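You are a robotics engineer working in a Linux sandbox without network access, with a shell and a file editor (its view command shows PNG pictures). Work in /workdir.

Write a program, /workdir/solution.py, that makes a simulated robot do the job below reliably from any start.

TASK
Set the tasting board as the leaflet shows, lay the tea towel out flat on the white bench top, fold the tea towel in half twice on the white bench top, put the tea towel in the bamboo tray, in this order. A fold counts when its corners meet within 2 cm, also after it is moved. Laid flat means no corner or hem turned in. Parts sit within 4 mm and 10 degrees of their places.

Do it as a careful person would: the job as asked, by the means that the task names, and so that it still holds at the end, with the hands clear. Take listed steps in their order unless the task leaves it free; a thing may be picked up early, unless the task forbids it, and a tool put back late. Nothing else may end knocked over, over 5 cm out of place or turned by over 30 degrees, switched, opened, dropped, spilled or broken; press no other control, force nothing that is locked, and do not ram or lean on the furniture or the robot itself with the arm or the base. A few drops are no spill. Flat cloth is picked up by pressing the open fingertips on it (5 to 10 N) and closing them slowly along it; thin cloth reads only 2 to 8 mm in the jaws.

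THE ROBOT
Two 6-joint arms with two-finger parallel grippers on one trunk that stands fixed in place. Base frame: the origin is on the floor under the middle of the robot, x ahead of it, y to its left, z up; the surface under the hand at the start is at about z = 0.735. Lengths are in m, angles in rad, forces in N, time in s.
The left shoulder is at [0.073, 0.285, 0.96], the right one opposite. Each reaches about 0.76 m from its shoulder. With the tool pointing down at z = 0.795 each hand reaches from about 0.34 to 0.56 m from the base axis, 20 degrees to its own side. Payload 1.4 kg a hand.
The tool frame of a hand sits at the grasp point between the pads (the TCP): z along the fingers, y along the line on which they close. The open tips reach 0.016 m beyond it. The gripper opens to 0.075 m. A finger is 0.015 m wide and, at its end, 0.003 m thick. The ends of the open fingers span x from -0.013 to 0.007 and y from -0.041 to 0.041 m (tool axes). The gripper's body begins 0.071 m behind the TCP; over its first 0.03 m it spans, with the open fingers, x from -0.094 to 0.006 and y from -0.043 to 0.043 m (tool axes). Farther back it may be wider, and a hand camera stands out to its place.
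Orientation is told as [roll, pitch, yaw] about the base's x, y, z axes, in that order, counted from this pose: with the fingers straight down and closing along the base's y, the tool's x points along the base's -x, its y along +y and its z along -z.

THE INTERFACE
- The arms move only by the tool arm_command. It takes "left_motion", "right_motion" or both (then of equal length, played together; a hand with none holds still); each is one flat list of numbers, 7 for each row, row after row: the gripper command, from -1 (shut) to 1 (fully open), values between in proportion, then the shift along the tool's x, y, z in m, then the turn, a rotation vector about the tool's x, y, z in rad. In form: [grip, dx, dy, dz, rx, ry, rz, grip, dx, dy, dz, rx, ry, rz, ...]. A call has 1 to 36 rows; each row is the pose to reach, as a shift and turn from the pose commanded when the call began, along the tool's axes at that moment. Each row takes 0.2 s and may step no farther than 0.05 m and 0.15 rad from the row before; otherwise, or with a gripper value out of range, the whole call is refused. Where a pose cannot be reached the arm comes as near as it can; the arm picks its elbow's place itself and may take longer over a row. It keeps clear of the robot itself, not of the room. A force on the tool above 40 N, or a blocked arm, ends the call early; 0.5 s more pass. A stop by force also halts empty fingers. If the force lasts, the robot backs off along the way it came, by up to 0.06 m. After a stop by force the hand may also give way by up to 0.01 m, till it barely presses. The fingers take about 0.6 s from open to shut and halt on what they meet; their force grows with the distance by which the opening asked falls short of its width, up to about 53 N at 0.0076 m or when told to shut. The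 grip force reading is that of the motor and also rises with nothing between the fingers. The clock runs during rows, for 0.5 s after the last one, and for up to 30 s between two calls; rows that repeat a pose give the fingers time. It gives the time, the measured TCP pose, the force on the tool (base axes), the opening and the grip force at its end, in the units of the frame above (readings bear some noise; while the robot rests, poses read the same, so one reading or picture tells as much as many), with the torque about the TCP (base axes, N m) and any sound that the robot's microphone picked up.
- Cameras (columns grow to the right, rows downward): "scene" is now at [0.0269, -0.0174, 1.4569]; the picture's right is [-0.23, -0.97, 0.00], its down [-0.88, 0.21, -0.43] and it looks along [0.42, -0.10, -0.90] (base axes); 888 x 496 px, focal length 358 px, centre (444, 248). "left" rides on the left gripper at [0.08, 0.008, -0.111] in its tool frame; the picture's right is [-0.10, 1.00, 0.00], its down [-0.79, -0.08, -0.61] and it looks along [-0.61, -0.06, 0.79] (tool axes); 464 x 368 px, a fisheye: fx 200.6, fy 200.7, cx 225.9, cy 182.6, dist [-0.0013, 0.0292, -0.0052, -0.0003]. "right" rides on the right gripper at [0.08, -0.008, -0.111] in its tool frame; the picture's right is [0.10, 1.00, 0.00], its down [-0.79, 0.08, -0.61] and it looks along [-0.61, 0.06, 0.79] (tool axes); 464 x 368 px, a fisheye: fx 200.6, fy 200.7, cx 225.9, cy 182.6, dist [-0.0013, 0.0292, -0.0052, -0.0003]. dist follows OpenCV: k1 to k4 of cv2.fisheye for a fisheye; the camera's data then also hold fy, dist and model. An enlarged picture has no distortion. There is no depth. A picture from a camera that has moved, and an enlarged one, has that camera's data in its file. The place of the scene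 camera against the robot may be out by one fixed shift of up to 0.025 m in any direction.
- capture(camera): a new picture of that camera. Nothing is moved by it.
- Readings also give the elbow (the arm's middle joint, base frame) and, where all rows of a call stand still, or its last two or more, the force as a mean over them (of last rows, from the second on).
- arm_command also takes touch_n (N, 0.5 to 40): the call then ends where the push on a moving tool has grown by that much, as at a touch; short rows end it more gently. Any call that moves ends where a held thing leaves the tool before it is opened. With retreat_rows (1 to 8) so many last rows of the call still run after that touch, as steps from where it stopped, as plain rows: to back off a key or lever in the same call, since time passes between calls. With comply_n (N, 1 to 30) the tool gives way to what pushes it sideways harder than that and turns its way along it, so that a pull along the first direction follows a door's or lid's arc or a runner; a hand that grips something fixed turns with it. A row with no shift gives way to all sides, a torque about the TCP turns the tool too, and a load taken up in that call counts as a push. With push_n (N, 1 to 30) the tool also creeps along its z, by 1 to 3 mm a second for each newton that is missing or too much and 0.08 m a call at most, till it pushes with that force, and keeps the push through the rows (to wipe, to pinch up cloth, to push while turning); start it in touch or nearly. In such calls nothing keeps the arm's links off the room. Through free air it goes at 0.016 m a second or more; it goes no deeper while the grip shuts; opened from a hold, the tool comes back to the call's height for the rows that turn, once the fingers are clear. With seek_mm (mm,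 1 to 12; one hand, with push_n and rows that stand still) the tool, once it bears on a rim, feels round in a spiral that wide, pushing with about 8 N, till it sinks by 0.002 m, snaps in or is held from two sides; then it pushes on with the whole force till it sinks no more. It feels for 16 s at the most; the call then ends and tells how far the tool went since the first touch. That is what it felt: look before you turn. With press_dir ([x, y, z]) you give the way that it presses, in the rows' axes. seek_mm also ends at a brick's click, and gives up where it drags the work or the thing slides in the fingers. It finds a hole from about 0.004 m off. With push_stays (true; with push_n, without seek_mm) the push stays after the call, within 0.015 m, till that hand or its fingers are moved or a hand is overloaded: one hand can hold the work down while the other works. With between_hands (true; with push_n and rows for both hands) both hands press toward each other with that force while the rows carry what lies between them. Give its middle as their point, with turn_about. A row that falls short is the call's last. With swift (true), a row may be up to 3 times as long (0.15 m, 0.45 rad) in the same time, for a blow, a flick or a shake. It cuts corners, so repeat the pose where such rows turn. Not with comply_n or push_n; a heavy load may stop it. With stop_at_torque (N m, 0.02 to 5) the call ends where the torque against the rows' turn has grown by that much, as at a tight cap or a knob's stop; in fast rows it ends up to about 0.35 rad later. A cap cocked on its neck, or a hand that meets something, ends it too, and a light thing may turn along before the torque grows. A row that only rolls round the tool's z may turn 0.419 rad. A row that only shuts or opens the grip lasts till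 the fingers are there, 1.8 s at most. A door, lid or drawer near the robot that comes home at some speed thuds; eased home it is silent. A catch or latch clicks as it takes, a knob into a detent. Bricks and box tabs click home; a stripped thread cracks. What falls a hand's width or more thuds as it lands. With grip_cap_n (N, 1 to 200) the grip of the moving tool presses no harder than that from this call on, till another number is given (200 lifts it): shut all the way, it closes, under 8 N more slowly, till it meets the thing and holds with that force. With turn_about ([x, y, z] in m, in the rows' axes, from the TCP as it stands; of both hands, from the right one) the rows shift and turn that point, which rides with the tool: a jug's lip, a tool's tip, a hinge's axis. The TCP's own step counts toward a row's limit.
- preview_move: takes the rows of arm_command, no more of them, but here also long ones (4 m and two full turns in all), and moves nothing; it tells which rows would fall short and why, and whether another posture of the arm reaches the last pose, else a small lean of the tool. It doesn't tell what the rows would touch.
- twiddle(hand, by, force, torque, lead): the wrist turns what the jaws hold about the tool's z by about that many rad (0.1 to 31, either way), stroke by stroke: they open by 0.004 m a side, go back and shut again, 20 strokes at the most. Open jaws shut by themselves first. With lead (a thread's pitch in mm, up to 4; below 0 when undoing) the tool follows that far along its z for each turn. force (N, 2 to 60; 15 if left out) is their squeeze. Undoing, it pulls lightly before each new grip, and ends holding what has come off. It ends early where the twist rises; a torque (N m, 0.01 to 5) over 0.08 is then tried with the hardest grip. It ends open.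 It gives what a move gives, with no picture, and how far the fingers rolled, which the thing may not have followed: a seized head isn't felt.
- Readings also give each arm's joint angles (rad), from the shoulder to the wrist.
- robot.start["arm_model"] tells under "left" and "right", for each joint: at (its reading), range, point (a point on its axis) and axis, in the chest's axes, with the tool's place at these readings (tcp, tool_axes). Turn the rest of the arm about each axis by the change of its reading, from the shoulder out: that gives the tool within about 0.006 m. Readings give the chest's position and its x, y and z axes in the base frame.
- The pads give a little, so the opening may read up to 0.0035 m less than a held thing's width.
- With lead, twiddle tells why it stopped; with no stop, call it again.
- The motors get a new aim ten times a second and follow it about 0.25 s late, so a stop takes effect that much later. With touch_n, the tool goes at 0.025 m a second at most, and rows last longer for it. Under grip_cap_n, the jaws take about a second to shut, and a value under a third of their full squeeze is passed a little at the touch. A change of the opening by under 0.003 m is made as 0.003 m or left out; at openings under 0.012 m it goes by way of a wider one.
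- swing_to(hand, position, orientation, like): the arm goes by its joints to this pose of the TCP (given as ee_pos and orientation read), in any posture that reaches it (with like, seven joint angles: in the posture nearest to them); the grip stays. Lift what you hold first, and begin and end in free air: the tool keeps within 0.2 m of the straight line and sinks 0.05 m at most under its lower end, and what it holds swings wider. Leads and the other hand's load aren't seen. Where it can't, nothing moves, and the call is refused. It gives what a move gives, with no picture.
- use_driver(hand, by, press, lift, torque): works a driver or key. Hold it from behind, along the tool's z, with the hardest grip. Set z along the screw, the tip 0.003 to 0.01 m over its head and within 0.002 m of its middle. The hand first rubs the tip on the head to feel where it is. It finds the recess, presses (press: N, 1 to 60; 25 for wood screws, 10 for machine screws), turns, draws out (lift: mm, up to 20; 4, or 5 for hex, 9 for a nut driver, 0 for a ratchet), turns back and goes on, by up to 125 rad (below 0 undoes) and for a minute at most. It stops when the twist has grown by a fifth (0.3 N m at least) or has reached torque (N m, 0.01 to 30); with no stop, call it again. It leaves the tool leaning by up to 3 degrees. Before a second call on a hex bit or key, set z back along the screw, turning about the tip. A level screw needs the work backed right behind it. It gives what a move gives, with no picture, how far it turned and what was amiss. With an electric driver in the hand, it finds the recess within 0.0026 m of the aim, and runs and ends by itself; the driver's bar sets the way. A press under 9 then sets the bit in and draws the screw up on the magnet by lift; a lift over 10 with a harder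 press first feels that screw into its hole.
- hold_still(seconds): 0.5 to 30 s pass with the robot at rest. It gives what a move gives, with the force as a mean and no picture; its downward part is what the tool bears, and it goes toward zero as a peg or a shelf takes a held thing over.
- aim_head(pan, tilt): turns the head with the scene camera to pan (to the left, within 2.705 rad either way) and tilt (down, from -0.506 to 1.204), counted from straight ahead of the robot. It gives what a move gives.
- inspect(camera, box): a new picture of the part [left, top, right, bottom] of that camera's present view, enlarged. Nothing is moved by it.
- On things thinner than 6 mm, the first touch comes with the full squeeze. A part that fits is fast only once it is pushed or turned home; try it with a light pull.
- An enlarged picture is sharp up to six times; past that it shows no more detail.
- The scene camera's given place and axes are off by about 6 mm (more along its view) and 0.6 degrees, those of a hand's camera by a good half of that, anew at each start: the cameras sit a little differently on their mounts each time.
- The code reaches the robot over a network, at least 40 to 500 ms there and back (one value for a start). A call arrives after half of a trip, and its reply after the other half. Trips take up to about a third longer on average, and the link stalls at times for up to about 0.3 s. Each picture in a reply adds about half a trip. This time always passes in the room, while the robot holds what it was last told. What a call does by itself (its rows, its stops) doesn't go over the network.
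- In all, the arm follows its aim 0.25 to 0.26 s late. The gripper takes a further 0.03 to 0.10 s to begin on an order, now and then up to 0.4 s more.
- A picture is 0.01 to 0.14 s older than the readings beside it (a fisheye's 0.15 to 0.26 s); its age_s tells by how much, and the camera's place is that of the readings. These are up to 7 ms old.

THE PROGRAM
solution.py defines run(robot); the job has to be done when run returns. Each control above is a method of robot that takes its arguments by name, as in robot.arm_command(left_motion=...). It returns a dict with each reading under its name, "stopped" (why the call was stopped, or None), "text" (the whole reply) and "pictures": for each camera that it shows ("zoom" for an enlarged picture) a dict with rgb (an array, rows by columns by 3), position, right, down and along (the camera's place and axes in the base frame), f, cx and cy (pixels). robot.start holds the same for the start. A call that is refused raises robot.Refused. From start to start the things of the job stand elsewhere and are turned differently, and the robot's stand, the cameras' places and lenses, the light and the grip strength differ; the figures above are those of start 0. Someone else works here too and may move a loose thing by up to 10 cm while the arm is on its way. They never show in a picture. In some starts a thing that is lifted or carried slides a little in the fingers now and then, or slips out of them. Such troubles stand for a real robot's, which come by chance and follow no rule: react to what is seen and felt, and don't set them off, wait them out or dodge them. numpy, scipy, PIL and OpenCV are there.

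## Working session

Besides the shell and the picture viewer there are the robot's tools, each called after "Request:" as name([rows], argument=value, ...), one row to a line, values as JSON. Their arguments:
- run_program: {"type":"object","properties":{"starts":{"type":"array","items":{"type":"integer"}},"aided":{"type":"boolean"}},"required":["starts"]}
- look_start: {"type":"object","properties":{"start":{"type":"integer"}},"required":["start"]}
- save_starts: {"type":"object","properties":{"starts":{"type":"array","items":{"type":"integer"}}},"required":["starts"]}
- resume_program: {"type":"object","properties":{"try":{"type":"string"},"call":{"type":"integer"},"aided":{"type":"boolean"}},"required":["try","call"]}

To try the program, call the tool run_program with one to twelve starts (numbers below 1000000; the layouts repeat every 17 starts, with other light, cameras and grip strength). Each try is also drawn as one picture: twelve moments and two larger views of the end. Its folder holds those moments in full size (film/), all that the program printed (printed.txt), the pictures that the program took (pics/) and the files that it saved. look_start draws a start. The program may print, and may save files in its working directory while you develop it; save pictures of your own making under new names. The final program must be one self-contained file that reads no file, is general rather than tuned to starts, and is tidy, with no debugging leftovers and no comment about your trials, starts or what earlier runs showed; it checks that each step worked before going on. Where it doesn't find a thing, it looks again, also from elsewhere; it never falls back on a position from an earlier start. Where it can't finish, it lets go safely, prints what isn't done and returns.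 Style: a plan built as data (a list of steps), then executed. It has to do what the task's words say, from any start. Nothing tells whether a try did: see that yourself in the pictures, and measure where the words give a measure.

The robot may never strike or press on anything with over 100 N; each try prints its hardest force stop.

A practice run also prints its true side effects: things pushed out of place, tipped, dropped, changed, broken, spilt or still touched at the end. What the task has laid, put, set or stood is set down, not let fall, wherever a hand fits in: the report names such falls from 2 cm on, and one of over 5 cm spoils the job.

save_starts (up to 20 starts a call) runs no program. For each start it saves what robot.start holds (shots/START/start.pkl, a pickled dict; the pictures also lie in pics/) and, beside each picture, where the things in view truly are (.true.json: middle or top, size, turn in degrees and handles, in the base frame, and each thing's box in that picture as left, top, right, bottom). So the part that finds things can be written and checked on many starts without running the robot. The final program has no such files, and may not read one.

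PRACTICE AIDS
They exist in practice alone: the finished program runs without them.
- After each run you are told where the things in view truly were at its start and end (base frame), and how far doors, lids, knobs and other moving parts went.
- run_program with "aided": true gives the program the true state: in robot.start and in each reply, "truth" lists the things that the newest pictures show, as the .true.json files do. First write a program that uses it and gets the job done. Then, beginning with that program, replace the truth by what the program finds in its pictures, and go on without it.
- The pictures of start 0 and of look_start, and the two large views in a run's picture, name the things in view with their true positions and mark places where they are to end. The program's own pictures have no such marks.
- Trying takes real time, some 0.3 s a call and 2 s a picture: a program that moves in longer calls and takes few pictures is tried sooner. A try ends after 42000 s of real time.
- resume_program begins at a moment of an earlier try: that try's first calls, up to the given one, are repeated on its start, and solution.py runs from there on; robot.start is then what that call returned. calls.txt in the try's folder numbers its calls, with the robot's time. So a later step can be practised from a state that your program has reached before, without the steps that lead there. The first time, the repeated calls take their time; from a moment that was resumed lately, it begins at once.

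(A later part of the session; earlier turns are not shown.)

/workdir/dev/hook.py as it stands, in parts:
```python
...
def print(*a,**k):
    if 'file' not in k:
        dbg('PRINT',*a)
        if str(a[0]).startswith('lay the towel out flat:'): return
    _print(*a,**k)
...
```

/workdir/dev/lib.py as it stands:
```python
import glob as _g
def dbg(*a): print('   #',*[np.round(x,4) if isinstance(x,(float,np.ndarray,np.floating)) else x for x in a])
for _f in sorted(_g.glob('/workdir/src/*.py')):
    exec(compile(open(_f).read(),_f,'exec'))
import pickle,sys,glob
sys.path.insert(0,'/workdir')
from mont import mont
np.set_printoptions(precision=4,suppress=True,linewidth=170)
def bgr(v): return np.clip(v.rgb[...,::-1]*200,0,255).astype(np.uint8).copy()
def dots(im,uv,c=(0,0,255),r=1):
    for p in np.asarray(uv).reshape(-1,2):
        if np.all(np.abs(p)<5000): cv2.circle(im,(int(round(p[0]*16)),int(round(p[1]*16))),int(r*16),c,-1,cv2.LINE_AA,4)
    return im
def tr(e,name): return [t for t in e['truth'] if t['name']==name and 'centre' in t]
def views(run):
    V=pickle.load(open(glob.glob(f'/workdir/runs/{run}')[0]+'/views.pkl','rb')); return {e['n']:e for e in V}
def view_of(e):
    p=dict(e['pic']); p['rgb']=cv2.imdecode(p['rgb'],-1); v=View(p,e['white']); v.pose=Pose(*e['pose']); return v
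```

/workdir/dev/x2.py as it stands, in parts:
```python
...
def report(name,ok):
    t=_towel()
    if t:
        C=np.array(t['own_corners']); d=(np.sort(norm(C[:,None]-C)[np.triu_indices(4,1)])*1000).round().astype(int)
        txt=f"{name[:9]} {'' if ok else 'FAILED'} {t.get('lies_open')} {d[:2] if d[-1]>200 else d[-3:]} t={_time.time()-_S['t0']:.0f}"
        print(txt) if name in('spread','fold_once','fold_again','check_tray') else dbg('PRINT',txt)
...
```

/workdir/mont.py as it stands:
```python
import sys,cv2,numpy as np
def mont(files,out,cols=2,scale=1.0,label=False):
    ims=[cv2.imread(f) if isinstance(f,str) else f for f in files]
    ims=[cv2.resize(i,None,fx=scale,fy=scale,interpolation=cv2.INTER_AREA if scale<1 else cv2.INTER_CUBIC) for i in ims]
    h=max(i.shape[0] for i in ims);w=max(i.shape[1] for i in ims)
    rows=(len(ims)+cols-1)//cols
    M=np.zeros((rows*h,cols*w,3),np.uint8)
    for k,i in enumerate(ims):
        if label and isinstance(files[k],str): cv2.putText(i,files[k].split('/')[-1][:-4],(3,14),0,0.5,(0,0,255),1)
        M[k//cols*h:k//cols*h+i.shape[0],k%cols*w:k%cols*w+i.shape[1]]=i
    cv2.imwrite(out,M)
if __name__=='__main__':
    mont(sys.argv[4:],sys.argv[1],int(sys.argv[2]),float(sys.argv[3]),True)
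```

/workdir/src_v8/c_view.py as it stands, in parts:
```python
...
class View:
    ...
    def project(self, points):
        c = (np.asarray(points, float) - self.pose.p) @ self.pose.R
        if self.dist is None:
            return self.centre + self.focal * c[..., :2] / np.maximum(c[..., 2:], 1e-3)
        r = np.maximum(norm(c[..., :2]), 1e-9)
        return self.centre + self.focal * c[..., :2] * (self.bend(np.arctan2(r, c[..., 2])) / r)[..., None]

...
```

```bash
cd /workdir/dev; ls ../runs | grep ^037; for r in $(ls ../runs | grep ^037); do echo "== $r"; grep -E "GAPS|LAY |PRINT" ../runs/$r/dbg.txt | awk '{ $2=""; print }' | cut -c1-130 | grep -E "GAPS|PRINT (spread|fold|check|time)" ; done
```

```text
037_start204
037_start205
037_start206
037_start207
037_start208
037_start210
037_start211
037_start213
037_start214
037_start216
037_start217
037_start220
== 037_start204
892  GAPS lay_out 6/6 31/11 16/9 7/8 0/0 21/0 0/0 0/0 0.9207
927  GAPS turn_over 21/17 56/5 54/7 5/6 3/0 63/0 0/0 0/0 0.7889
1005  GAPS lay_out 20/18 2/1 9/7 11/4 0/0 1/0 0/0 0/0 0.9738
1049  GAPS None 24/18 11/12 22/10 4/3 0/0 2/0 0/0 0/0 0.9751
1089  GAPS lay_out 6/4 13/12 7/5 8/3 0/0 0/0 0/0 0/0 0.9878
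1124  GAPS None 6/5 14/11 7/6 11/4 0/0 1/0 0/0 1/0 0.9873
1159  GAPS None 10/7 14/11 6/6 28/3 0/0 0/0 0/0 7/0 0.9663
1194  GAPS None 8/7 15/11 6/6 22/1 0/0 0/0 0/0 6/0 0.9721
1229  GAPS None 11/7 14/11 5/6 33/4 0/0 0/0 0/0 8/0 0.9614
1258  PRINT spread FAILED 0.93 [253 270] t=5356
== 037_start205
507  GAPS lay_out 40/17 44/19 10/8 15/3 7/0 0/0 0/0 32/0 0.8508
543  GAPS turn_over 16/14 88/2 79/9 3/3 1/0 91/0 1/0 0/0 0.6991
586  GAPS lay_out 18/11 6/7 10/7 2/4 0/0 0/0 0/0 21/0 0.9673
621  GAPS turn_over 4/4 57/1 69/3 8/3 0/0 71/0 0/0 0/0 0.781
660  GAPS lay_out 4/5 31/29 7/3 3/3 0/0 3/0 0/0 2/0 0.9926
695  GAPS turn_over 28/29 39/2 42/1 2/2 0/0 44/0 0/0 0/0 0.8603
740  GAPS lay_out 30/24 3/5 3/5 0/2 0/0 0/0 0/0 0/0 1.0064
775  GAPS turn_over 2/2 22/14 40/2 4/4 0/0 38/0 0/0 0/0 0.9001
815  GAPS lay_out 0/3 12/14 4/4 6/6 0/0 0/0 0/0 0/0 1.0181
850  GAPS turn_over 15/14 39/2 43/1 3/3 0/0 44/0 0/0 0/0 0.8625
904  GAPS lay_out 0/2 3/6 3/5 1/3 0/0 0/0 0/0 0/0 1.0325
904  PRINT spread 0.99 [290 290] t=3837
947  PRINT fold_once 0.51 [3 5] t=3998
984  PRINT fold the towel in half again: the towel had to be moved within reach
1006  PRINT fold the towel in half again: the towel had to be moved within reach
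1028  PRINT fold the towel in half again: the towel had to be moved within reach
1030  PRINT fold_agai FAILED 0.51 [2 5] t=4247
1532  GAPS lay_out 12/3 7/5 7/4 17/16 0/0 0/0 0/0 0/0 0.9903
1568  GAPS turn_over 4/3 33/2 45/4 6/3 0/0 46/0 0/0 0/0 0.8553
1608  GAPS lay_out 9/3 8/7 19/18 1/2 0/0 0/0 0/0 5/0 0.9903
1644  PRINT time up in lay the towel out flat
== 037_start206
722  GAPS lay_out 23/11 8/4 53/12 14/7 1/0 17/0 57/0 0/0 0.8012
761  GAPS lay_out 12/6 3/2 42/17 18/10 0/0 7/0 27/0 0/0 0.8808
799  GAPS turn_over 3/1 53/3 61/11 33/26 0/0 61/0 3/0 0/0 0.7853
951  GAPS lay_out 12/7 9/1 11/3 54/24 0/0 0/0 13/0 11/0 0.8937
986  GAPS turn_over 2/3 79/7 72/13 6/2 0/0 73/0 0/0 0/0 0.7578
1026  GAPS lay_out 7/5 6/4 24/18 1/2 0/0 2/0 0/0 0/0 0.9943
1061  GAPS None 11/5 4/4 26/17 0/2 0/0 2/0 0/0 9/0 0.9781
1096  GAPS None 12/5 4/4 26/17 1/2 0/0 2/0 0/0 8/0 0.9759
1131  GAPS None 13/4 4/4 19/20 0/2 0/0 3/0 0/0 8/0 0.9732
1166  GAPS None 16/5 4/4 26/17 2/2 0/0 2/0 0/0 10/0 0.9676
1210  GAPS None 20/6 4/4 25/18 2/2 0/0 2/0 0/0 10/0 0.9666
1239  PRINT spread FAILED 0.91 [258 281] t=5499
== 037_start207
965  PRINT spread FAILED 0.52 [123 159] t=4104
== 037_start208
502  GAPS lay_out 1/2 4/5 5/3 4/5 0/0 3/0 0/0 0/0 1.0105
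502  PRINT spread 0.98 [283 288] t=1087
554  PRINT fold_once 0.53 [6 7] t=1289
591  PRINT fold the towel in half again: the towel had to be moved within reach
631  PRINT fold_agai 0.27 [22 23 29] t=1626
677  PRINT check_tra 0.27 [10 11 15] t=1791
== 037_start210
1099  GAPS lay_out 5/2 5/7 46/28 5/4 1/0 2/0 1/0 0/0 0.9541
1134  GAPS turn_over 1/2 47/1 44/2 22/14 2/0 46/0 1/0 0/0 0.8294
1173  GAPS lay_out 1/3 16/18 5/6 15/7 0/0 1/0 0/0 2/0 0.9889
1208  GAPS turn_over 5/5 48/1 47/8 4/4 1/0 52/0 0/0 0/0 0.8344
1328  GAPS lay_out 17/15 11/6 89/28 16/11 0/0 14/0 1/0 0/0 0.859
1571  PRINT time up in lay the towel out flat
== 037_start211
458  GAPS lay_out 36/24 37/4 4/3 4/3 0/0 23/0 0/0 0/0 0.9229
493  GAPS turn_over 0/2 42/2 43/3 2/3 0/0 44/0 0/0 0/0 0.8657
532  GAPS lay_out 0/2 22/18 1/1 16/14 0/0 0/0 0/0 0/0 1.0051
567  GAPS turn_over 33/28 38/1 43/1 0/1 0/0 42/0 0/0 0/0 0.8559
605  GAPS None 64/20 0/1 0/1 47/1 0/0 0/0 0/0 44/0 0.8494
644  GAPS lay_out 69/18 7/7 8/6 41/2 0/0 2/0 0/0 43/0 0.8402
683  GAPS lay_out 35/25 6/5 10/8 1/3 0/0 2/0 0/0 2/0 0.9815
718  GAPS turn_over 4/4 69/7 59/3 3/2 0/0 75/0 0/0 0/0 0.7683
757  GAPS lay_out 10/6 31/30 2/3 16/5 0/0 0/0 0/0 25/0 0.9352
792  GAPS turn_over 35/29 58/6 74/5 1/2 0/0 73/0 0/0 0/0 0.752
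831  GAPS lay_out 31/28 5/6 9/9 0/3 0/0 0/0 0/0 0/0 1.0024
866  GAPS turn_over 2/3 42/1 44/3 5/3 0/0 46/0 0/0 0/0 0.8652
905  GAPS lay_out 0/3 6/8 2/4 14/4 0/0 1/0 0/0 15/0 0.9704
940  GAPS turn_over 32/27 81/3 58/2 1/2 4/0 74/0 0/0 0/0 0.7485
1018  GAPS lay_out 39/25 3/5 21/14 2/2 0/0 1/0 0/0 3/0 0.9687
1053  GAPS turn_over 1/2 44/3 41/2 12/9 0/0 43/0 0/0 0/0 0.8649
1245  GAPS lay_out 2/2 73/19 22/6 12/4 0/0 34/0 2/0 0/0 0.8643
1284  GAPS lay_out 4/4 32/14 2/1 6/5 0/0 0/0 0/0 0/0 0.9835
1319  GAPS turn_over 34/29 44/1 46/3 1/1 0/0 47/0 0/0 0/0 0.8369
1358  GAPS lay_out 35/12 3/5 6/4 19/10 0/0 0/0 0/0 21/0 0.9284
1393  GAPS turn_over 2/3 69/1 78/1 3/2 0/0 73/0 0/0 0/0 0.7657
1432  GAPS lay_out 0/3 38/24 21/4 0/3 0/0 16/0 0/0 1/0 0.9525
1467  GAPS turn_over 27/22 59/1 80/4 2/3 0/0 77/0 0/0 0/0 0.7545
1506  GAPS lay_out 24/15 0/1 1/2 49/2 0/0 1/0 0/0 31/0 0.9004
1541  GAPS turn_over 0/2 101/2 90/1 3/2 0/0 105/0 0/0 0/0 0.6671
1580  GAPS lay_out 4/4 23/23 2/2 12/4 0/0 0/0 0/0 5/0 0.9871
1615  GAPS turn_over 24/22 57/1 46/3 2/2 0/0 60/0 0/0 0/0 0.8084
1654  GAPS lay_out 22/21 4/4 2/3 22/10 0/0 0/0 0/0 8/0 0.9821
1689  GAPS turn_over 3/3 57/6 46/4 1/2 0/0 58/0 0/0 0/0 0.817
1728  GAPS lay_out 16/3 21/23 0/1 18/3 0/0 0/0 0/0 26/0 0.9388
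1763  GAPS turn_over 21/22 82/1 75/2 1/2 0/0 82/0 0/0 0/0 0.7343
1802  PRINT time up in lay the towel out flat
== 037_start213
503  GAPS lay_out 3/1 1/2 2/3 26/19 0/0 0/0 5/0 1/0 0.984
539  GAPS turn_over 2/3 38/1 43/2 0/2 0/0 42/0 1/0 0/0 0.8699
574  GAPS None 53/6 0/1 0/3 46/3 0/0 0/0 0/0 45/0 0.8511
609  GAPS None 53/5 0/1 1/3 43/3 0/0 0/0 0/0 45/0 0.8521
644  GAPS turn_over 3/2 38/3 56/2 22/24 0/0 48/0 0/0 0/0 0.8406
683  GAPS lay_out 1/2 0/2 4/3 21/24 0/0 0/0 0/0 0/0 1.0131
718  GAPS turn_over 2/2 41/2 40/2 2/2 0/0 42/0 0/0 0/0 0.8709
753  GAPS None 47/2 1/3 0/2 42/2 0/0 1/0 0/0 41/0 0.8683
788  GAPS turn_over 3/4 40/1 39/2 2/5 0/0 42/0 0/0 0/0 0.8732
827  GAPS lay_out 2/3 0/3 3/5 11/14 0/0 0/0 0/0 0/0 1.0195
862  GAPS turn_over 1/2 41/2 40/2 3/3 0/0 42/0 0/0 0/0 0.8707
901  GAPS lay_out 0/2 3/6 7/10 0/3 0/0 0/0 0/0 0/0 1.0277
936  GAPS turn_over 4/4 40/1 42/3 2/4 0/0 42/0 0/0 0/0 0.8746
975  GAPS lay_out 2/3 0/3 3/3 47/26 0/0 0/0 0/0 5/0 0.9759
1010  GAPS turn_over 0/2 69/1 52/9 2/3 0/0 72/0 0/0 0/0 0.7733
1148  PRINT spread FAILED 0.73 [130 174] t=4277
== 037_start214
558  GAPS None 45/9 63/25 26/24 16/7 14/0 14/0 0/0 0/0 0.8343
637  GAPS lay_out 9/6 31/6 44/25 36/15 0/0 0/0 10/0 0/0 0.9049
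672  GAPS turn_over 8/5 39/4 58/15 9/3 4/0 47/0 1/0 0/0 0.8271
711  GAPS lay_out 1/1 0/2 5/7 2/3 0/0 0/0 0/0 1/0 1.0246
711  PRINT spread 0.98 [289 290] t=2590
760  PRINT fold_once 0.48 [ 8 18] t=2810
920  GAPS lay_out 25/3 6/4 5/6 2/4 0/0 0/0 0/0 12/0 0.9548
955  GAPS turn_over 2/2 55/2 58/1 4/5 0/0 63/0 0/0 0/0 0.8017
994  GAPS lay_out 40/3 6/7 4/7 9/9 0/0 0/0 0/0 13/0 0.9557
1029  GAPS turn_over 4/5 47/2 71/1 1/3 0/0 63/0 0/0 0/0 0.8009
1068  GAPS lay_out 3/4 2/3 3/4 13/5 0/0 0/0 0/0 17/0 0.9738
1103  GAPS turn_over 6/6 53/6 72/0 5/4 0/0 68/0 0/0 0/0 0.7927
1290  GAPS lay_out 47/4 2/4 0/1 42/4 0/0 0/0 0/0 44/0 0.8687
1328  GAPS turn_over 3/3 88/1 86/2 3/4 0/0 97/0 0/0 0/0 0.6979
1367  GAPS lay_out 0/3 17/23 0/1 12/5 0/0 0/0 0/0 0/0 1.0083
1411  GAPS turn_over 21/22 42/1 38/1 3/3 0/0 47/0 0/0 0/0 0.8609
1450  GAPS lay_out 39/13 1/4 0/2 15/8 0/0 1/0 0/0 39/0 0.9027
1578  GAPS lay_out 1/2 15/20 0/1 1/4 0/0 0/0 0/0 0/0 1.0322
1613  GAPS turn_over 20/20 41/2 38/3 1/2 0/0 42/0 0/0 0/0 0.8658
1652  GAPS lay_out 21/16 0/3 0/0 12/5 0/0 1/0 0/0 23/0 0.962
1687  GAPS turn_over 2/2 57/3 77/13 6/5 0/0 73/0 0/0 0/0 0.7751
1729  GAPS lay_out 4/5 15/19 0/1 33/10 0/0 0/0 0/0 9/0 0.9797
1771  GAPS lay_out 2/3 12/19 0/1 7/4 0/0 1/0 0/0 0/0 1.0193
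1806  PRINT time up in lay the towel out flat
== 037_start216
474  GAPS lay_out 19/12 4/3 7/6 3/3 0/0 2/0 0/0 2/0 0.991
512  GAPS turn_over 2/4 42/3 43/4 6/6 0/0 41/0 0/0 0/0 0.8719
551  GAPS lay_out 12/2 9/10 0/2 3/6 0/0 0/0 0/0 17/0 0.9736
586  GAPS turn_over 13/11 58/1 70/1 1/2 0/0 72/0 0/0 0/0 0.7718
637  GAPS lay_out 22/9 0/2 3/4 14/3 0/0 1/0 0/0 22/0 0.9539
676  GAPS lay_out 16/8 2/3 2/3 2/2 0/0 0/0 0/0 0/0 1.0031
714  GAPS turn_over 3/4 35/7 43/2 2/3 0/0 43/0 0/0 0/0 0.8706
753  GAPS lay_out 13/4 3/3 0/1 12/9 0/0 0/0 0/0 16/0 0.9634
809  GAPS None 34/5 5/4 0/1 16/7 0/0 0/0 0/0 30/0 0.9172
850  GAPS None 57/8 5/3 0/1 19/7 0/0 0/0 0/0 37/0 0.8832
888  GAPS None 81/13 3/3 1/1 18/7 0/0 0/0 0/0 41/0 0.8535
933  GAPS lay_out 2/3 31/18 19/13 12/7 0/0 0/0 0/0 0/0 0.978
968  GAPS turn_over 20/10 57/2 71/19 2/2 0/0 58/0 0/0 0/0 0.7972
1155  GAPS lay_out 27/5 16/6 61/3 10/8 0/0 35/0 1/0 0/0 0.8547
1194  GAPS lay_out 21/5 7/8 1/1 4/3 0/0 2/0 0/0 1/0 0.9885
1230  GAPS turn_over 6/6 38/2 43/2 2/3 0/0 45/0 0/0 0/0 0.868
1265  GAPS None 5/6 44/2 42/2 2/2 0/0 46/0 0/0 0/0 0.8593
1294  PRINT spread FAILED 0.82 [197 201] t=4872
== 037_start217
381  GAPS lay_out 36/8 82/29 0/2 5/3 22/0 15/0 1/0 1/0 0.8384
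421  GAPS lay_out 3/4 16/18 3/2 0/2 0/0 0/0 0/0 0/0 1.0158
457  GAPS turn_over 3/2 42/3 39/10 5/4 0/0 47/0 2/0 0/0 0.8515
496  GAPS lay_out 3/5 3/6 6/6 13/5 0/0 0/0 0/0 0/0 1.0208
531  GAPS turn_over 0/4 39/2 36/2 4/4 0/0 41/0 0/0 0/0 0.8847
570  GAPS lay_out 8/3 4/6 0/3 1/6 0/0 0/0 0/0 12/0 1.0011
570  PRINT spread 0.95 [265 290] t=2050
616  PRINT fold_once 0.52 [ 4 10] t=2252
653  PRINT fold the towel in half again: the towel had to be moved within reach
698  PRINT fold_agai 0.27 [23 27 30] t=2783
746  PRINT check_tra 0.27 [19 24 27] t=3014
== 037_start220
345  GAPS lay_out 3/4 15/5 42/8 32/20 2/0 16/0 0/0 0/0 0.9236
380  GAPS turn_over 2/3 37/2 41/2 0/1 0/0 43/0 0/0 0/0 0.8752
419  GAPS lay_out 17/11 1/3 10/12 45/3 0/0 0/0 0/0 37/0 0.8982
454  GAPS turn_over 2/2 79/1 93/0 28/17 0/0 86/0 0/0 0/0 0.7061
493  GAPS lay_out 0/2 6/10 3/6 23/26 0/0 0/0 0/0 0/0 1.0184
535  GAPS turn_over 8/9 40/1 38/4 4/5 0/0 42/0 0/0 0/0 0.8816
574  GAPS lay_out 10/10 2/3 17/18 3/6 0/0 0/0 0/0 23/0 0.9789
609  GAPS turn_over 2/2 72/1 69/1 21/18 0/0 74/0 0/0 0/0 0.764
648  GAPS lay_out 0/2 4/8 1/4 21/23 0/0 0/0 0/0 0/0 1.0234
683  GAPS turn_over 8/8 38/2 41/1 1/2 0/0 41/0 0/0 0/0 0.8835
722  GAPS lay_out 14/16 0/3 17/19 14/10 0/0 0/0 0/0 0/0 1.0097
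757  GAPS turn_over 2/2 39/2 55/4 21/22 0/0 42/0 0/0 0/0 0.8514
796  GAPS lay_out 13/5 5/7 0/2 26/20 0/0 0/0 0/0 26/0 0.9503
831  GAPS turn_over 5/6 74/3 80/3 3/2 0/0 76/0 0/0 0/0 0.7605
870  GAPS lay_out 12/3 1/1 20/23 14/3 0/0 0/0 0/0 29/0 0.9477
905  GAPS turn_over 2/3 72/1 71/1 22/22 0/0 72/0 0/0 0/0 0.7667
944  GAPS lay_out 2/4 8/11 2/2 22/17 0/0 0/0 0/0 20/0 0.972
979  GAPS turn_over 7/8 73/1 77/1 4/3 0/0 76/0 0/0 0/0 0.7639
1024  GAPS None 10/3 1/1 20/21 12/4 0/0 0/0 0/0 27/0 0.9512
1059  GAPS turn_over 1/2 94/4 84/2 22/22 0/0 96/0 0/0 0/0 0.6945
1098  GAPS lay_out 17/3 6/8 2/1 21/22 0/0 0/0 0/0 29/0 0.9507
1133  GAPS turn_over 8/8 72/2 86/2 3/3 0/0 80/0 0/0 0/0 0.7478
1172  GAPS lay_out 11/4 1/1 13/18 59/6 0/0 0/0 0/0 42/0 0.8797
1324  GAPS lay_out 4/3 8/8 0/1 38/21 0/0 0/0 0/0 10/0 0.9672
1359  GAPS None 6/3 8/8 0/2 29/11 0/0 0/0 0/0 13/0 0.9674
1394  GAPS turn_over 6/7 74/1 56/4 5/4 0/0 77/0 0/0 0/0 0.772
1433  GAPS lay_out 14/4 4/5 2/5 1/2 0/0 0/0 0/0 22/0 0.9628
1468  GAPS turn_over 2/2 68/1 77/2 3/7 0/0 76/0 0/0 0/0 0.765
1507  GAPS lay_out 0/2 7/10 2/3 12/16 0/0 0/0 0/0 1/0 1.0193
1542  GAPS turn_over 6/7 44/2 39/1 2/2 0/0 46/0 0/0 0/0 0.8673
1581  GAPS lay_out 14/3 4/6 7/10 1/3 0/0 0/0 0/0 20/0 0.9653
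1616  GAPS turn_over 3/3 72/1 74/1 9/11 0/0 77/0 0/0 0/0 0.7629
1655  GAPS lay_out 9/6 8/10 3/4 13/10 0/0 0/0 0/0 21/0 0.9656
1690  GAPS None 15/5 7/10 3/4 20/10 0/0 0/0 0/0 31/0 0.9418
1725  PRINT time up in lay the towel out flat
```

```bash
cd /workdir/dev; python3 tv.py 4 380 037_start205:586 037_start205:660 037_start205:740 037_start205:815 037_start211:532 037_start211:757 037_start211:905 037_start211:1358 037_start220:574 037_start220:796 037_start220:870 037_start220:1433 >/dev/null
```

```text
(no output)
```

View /workdir/pics/a.png

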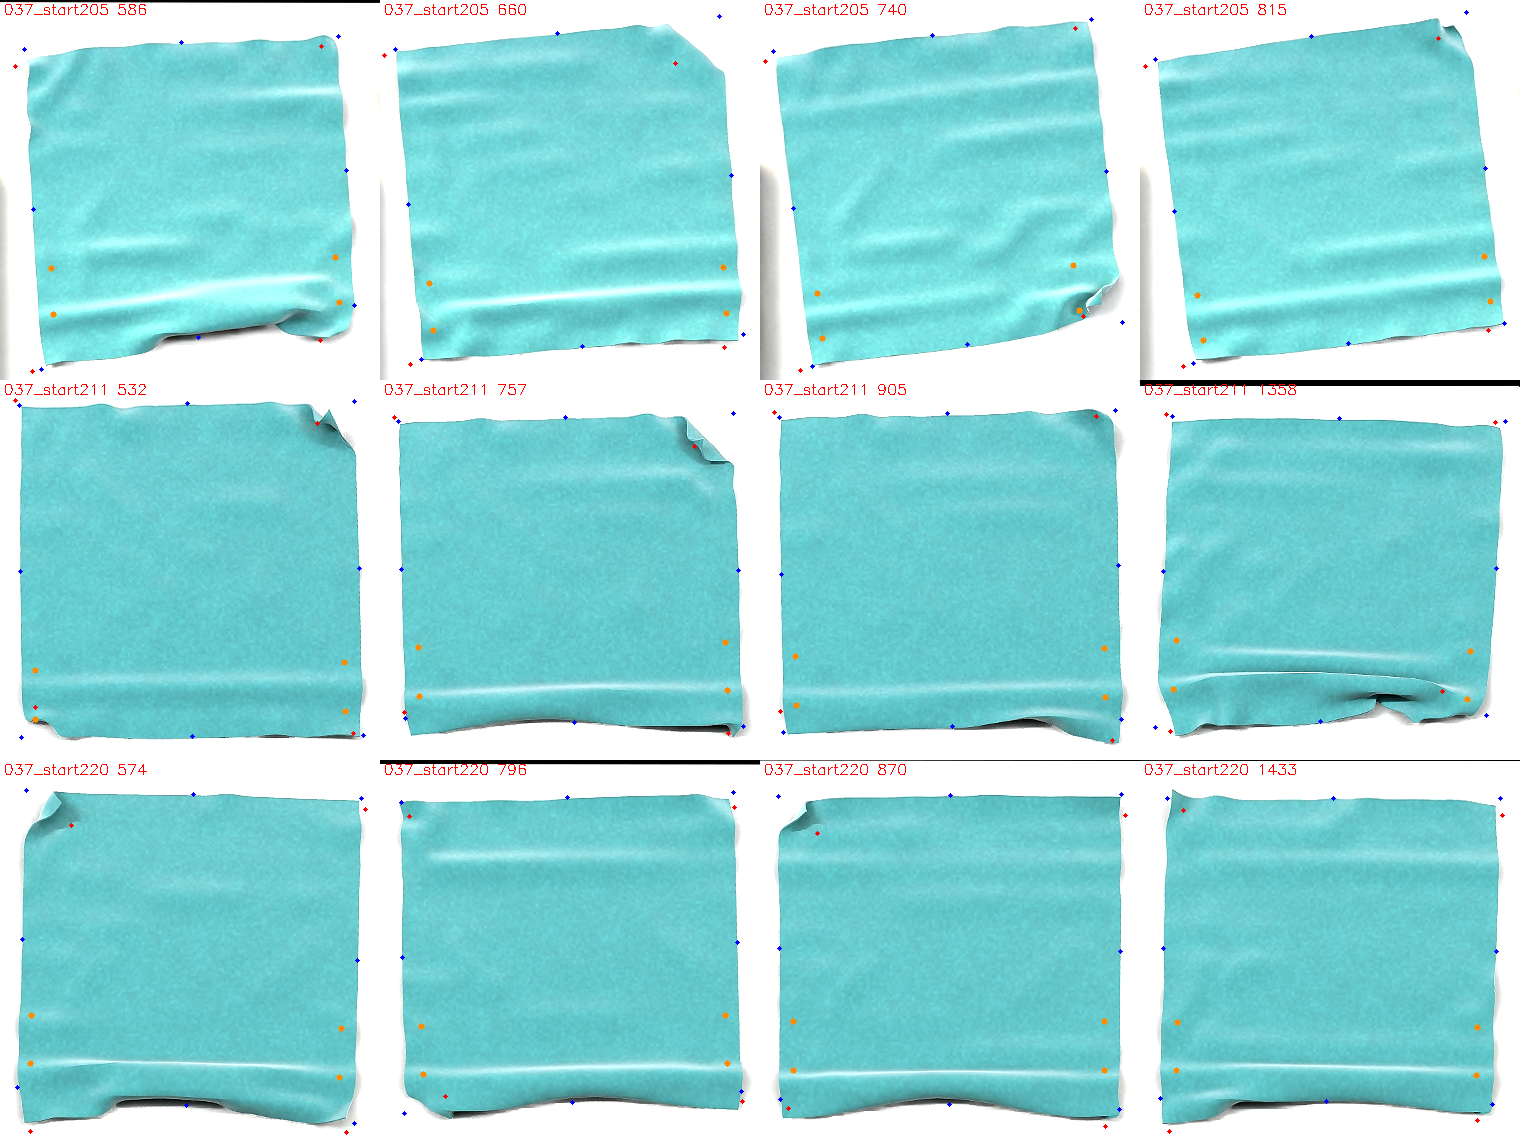

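```bash
cd /workdir/dev; cat raw.py; python3 - <<'E'
from lib import *
for run,ns in (('037_start211',(757,905)),('037_start220',(574,796,870))):
    V=views(run)
    for n in ns: print(run,n,[(k,V[k]['cam']) for k in V if n-12<k<n+16])
E
```

```text
from lib import *
# raw.py cols width run:n,n   pictures cropped to the towel, true corners as small dots
ims=[]; W=int(sys.argv[2])
for a in sys.argv[3:]:
    run,ns=a.split(':'); V=views(run+'*')
    for n in ns.split(','):
        k=min(V,key=lambda k:abs(k-int(n))); e=V[k]; v=view_of(e); im=np.clip(v.rgb[...,::-1]*300,0,255).astype(np.uint8)
        px=np.argwhere((blobs(opened(is_cloth(v),2),50) or [np.ones(im.shape[:2],bool)])[0]); lo,hi=px.min(0),px.max(0); c=(lo+hi)/2; r=(hi-lo).max()/2+12; s=W/2/r
        M=np.array([[s,0,W/2-s*c[1]],[0,s,W/2-s*c[0]]]); im=cv2.warpAffine(im,M,(W,W),flags=cv2.INTER_CUBIC)
        t=[x for x in e['truth'] or [] if x['name']=='tea towel' and 'own_corners' in x]
        if t:
            for i,p in enumerate(v.project(t[0]['own_corners'])):
                p=M@[*p,1]
                if np.abs(p).max()<3000: cv2.circle(im,(int(p[0]),int(p[1])),2,(0,0,255),-1); cv2.putText(im,'ABCD'[i],(int(p[0])+4,int(p[1])-4),0,.45,(0,0,255),1)
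        cv2.putText(im,f"{run} {k} {e['cam']}",(3,14),0,.55,(0,0,255),1); ims.append(im)
mont(ims,'../pics/a.png',int(sys.argv[1]),1)
037_start211 757 [(749, 'left'), (751, 'right'), (755, 'scene'), (756, 'scene'), (757, 'scene'), (761, 'left'), (763, 'right'), (767, 'left'), (770, 'left')]
037_start211 905 [(897, 'left'), (899, 'right'), (903, 'scene'), (904, 'scene'), (905, 'scene'), (909, 'left'), (911, 'right'), (915, 'left'), (918, 'left')]
037_start220 574 [(566, 'left'), (568, 'right'), (572, 'scene'), (573, 'scene'), (574, 'scene'), (578, 'left'), (580, 'right'), (584, 'left'), (587, 'left')]
037_start220 796 [(788, 'left'), (790, 'right'), (794, 'scene'), (795, 'scene'), (796, 'scene'), (800, 'left'), (802, 'right'), (806, 'left'), (809, 'left')]
037_start220 870 [(862, 'left'), (864, 'right'), (868, 'scene'), (869, 'scene'), (870, 'scene'), (874, 'left'), (876, 'right'), (880, 'left'), (883, 'left')]
```

```bash
cd /workdir/dev; python3 raw.py 4 400 037_start211:749,761,763,909 037_start220:566,578,580,788,800,802,874,876
```

```text
(no output)
```

View /workdir/pics/a.png

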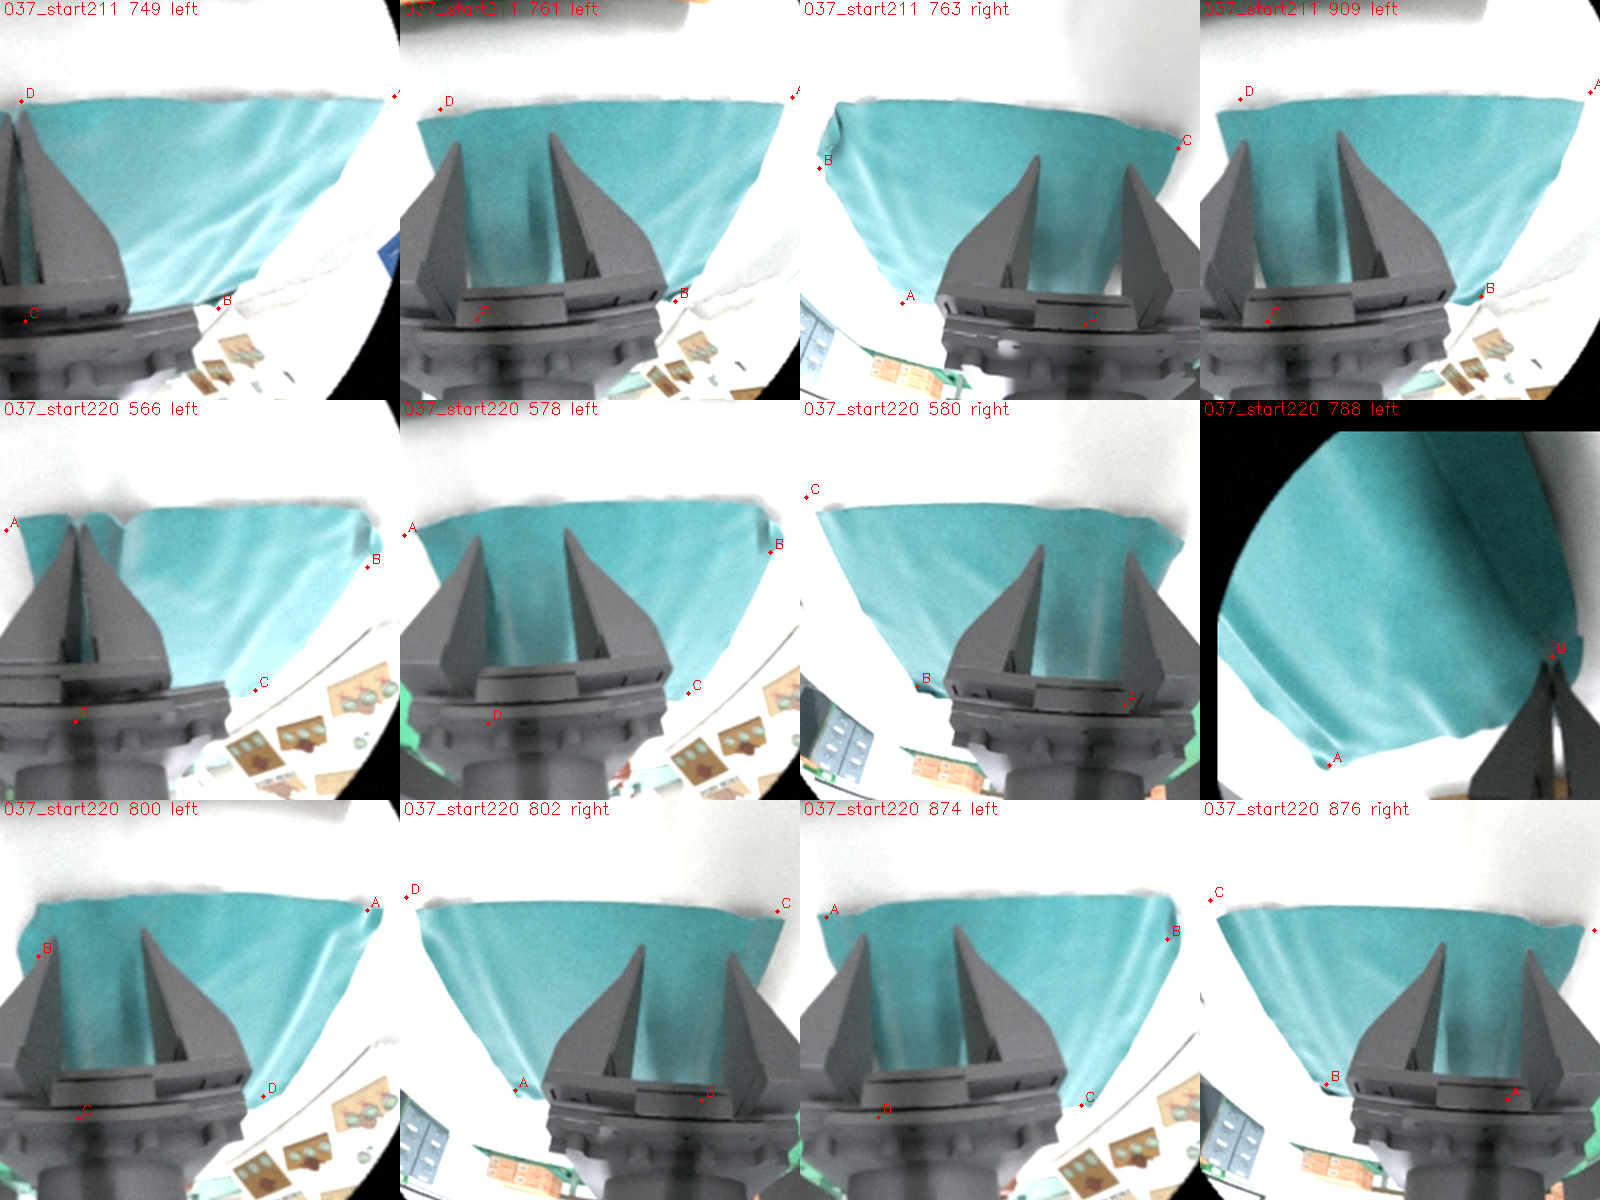

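```bash
cd /workdir/dev; python3 - <<'E'
from lib import *
ims=[]
for run,ns in (('037_start211',(757,905)),('037_start220',(574,796,870,1433)),('037_start216',(551,753)),('037_start205',(586,))):
    V=views(run)
    for n in ns:
        e=V[n]; v=view_of(e); t=[x for x in e['truth'] if x['name']=='tea towel'][0]; C=np.array(t['own_corners'])
        print(run,n,t['top_z'],t['lies_open'],(C[:,2]*1e3).round())
        near=C[np.argsort(C[:,0])[:2]]; uv=v.project(near); c=uv.mean(0); r=abs(uv[0,0]-uv[1,0])/2+20; s=800/2/r
        M=np.array([[s,0,400-s*c[0]],[0,s,170-s*c[1]]]); im=cv2.warpAffine(np.clip((v.rgb[...,::-1])**0.7*240,0,255).astype(np.uint8),M,(800,220),flags=cv2.INTER_CUBIC)
        cv2.putText(im,f"{run} {n}",(3,14),0,.55,(0,0,255),1); ims.append(im)
mont(ims[:8],'../pics/a.png',2,1)
E
```

```text
037_start211 757 0.753 0.92 [736. 753. 736. 736.]
037_start211 905 0.752 0.94 [736. 745. 739. 736.]
037_start220 574 0.755 0.95 [741. 754. 736. 751.]
037_start220 796 0.751 0.92 [743. 738. 736. 736.]
037_start220 870 0.752 0.89 [736. 752. 747. 736.]
037_start220 1433 0.752 0.92 [739. 752. 736. 736.]
037_start216 551 0.751 0.94 [738. 741. 736. 736.]
037_start216 753 0.749 0.94 [745. 744. 736. 736.]
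037_start205 586 0.756 0.94 [736. 736. 740. 739.]
```

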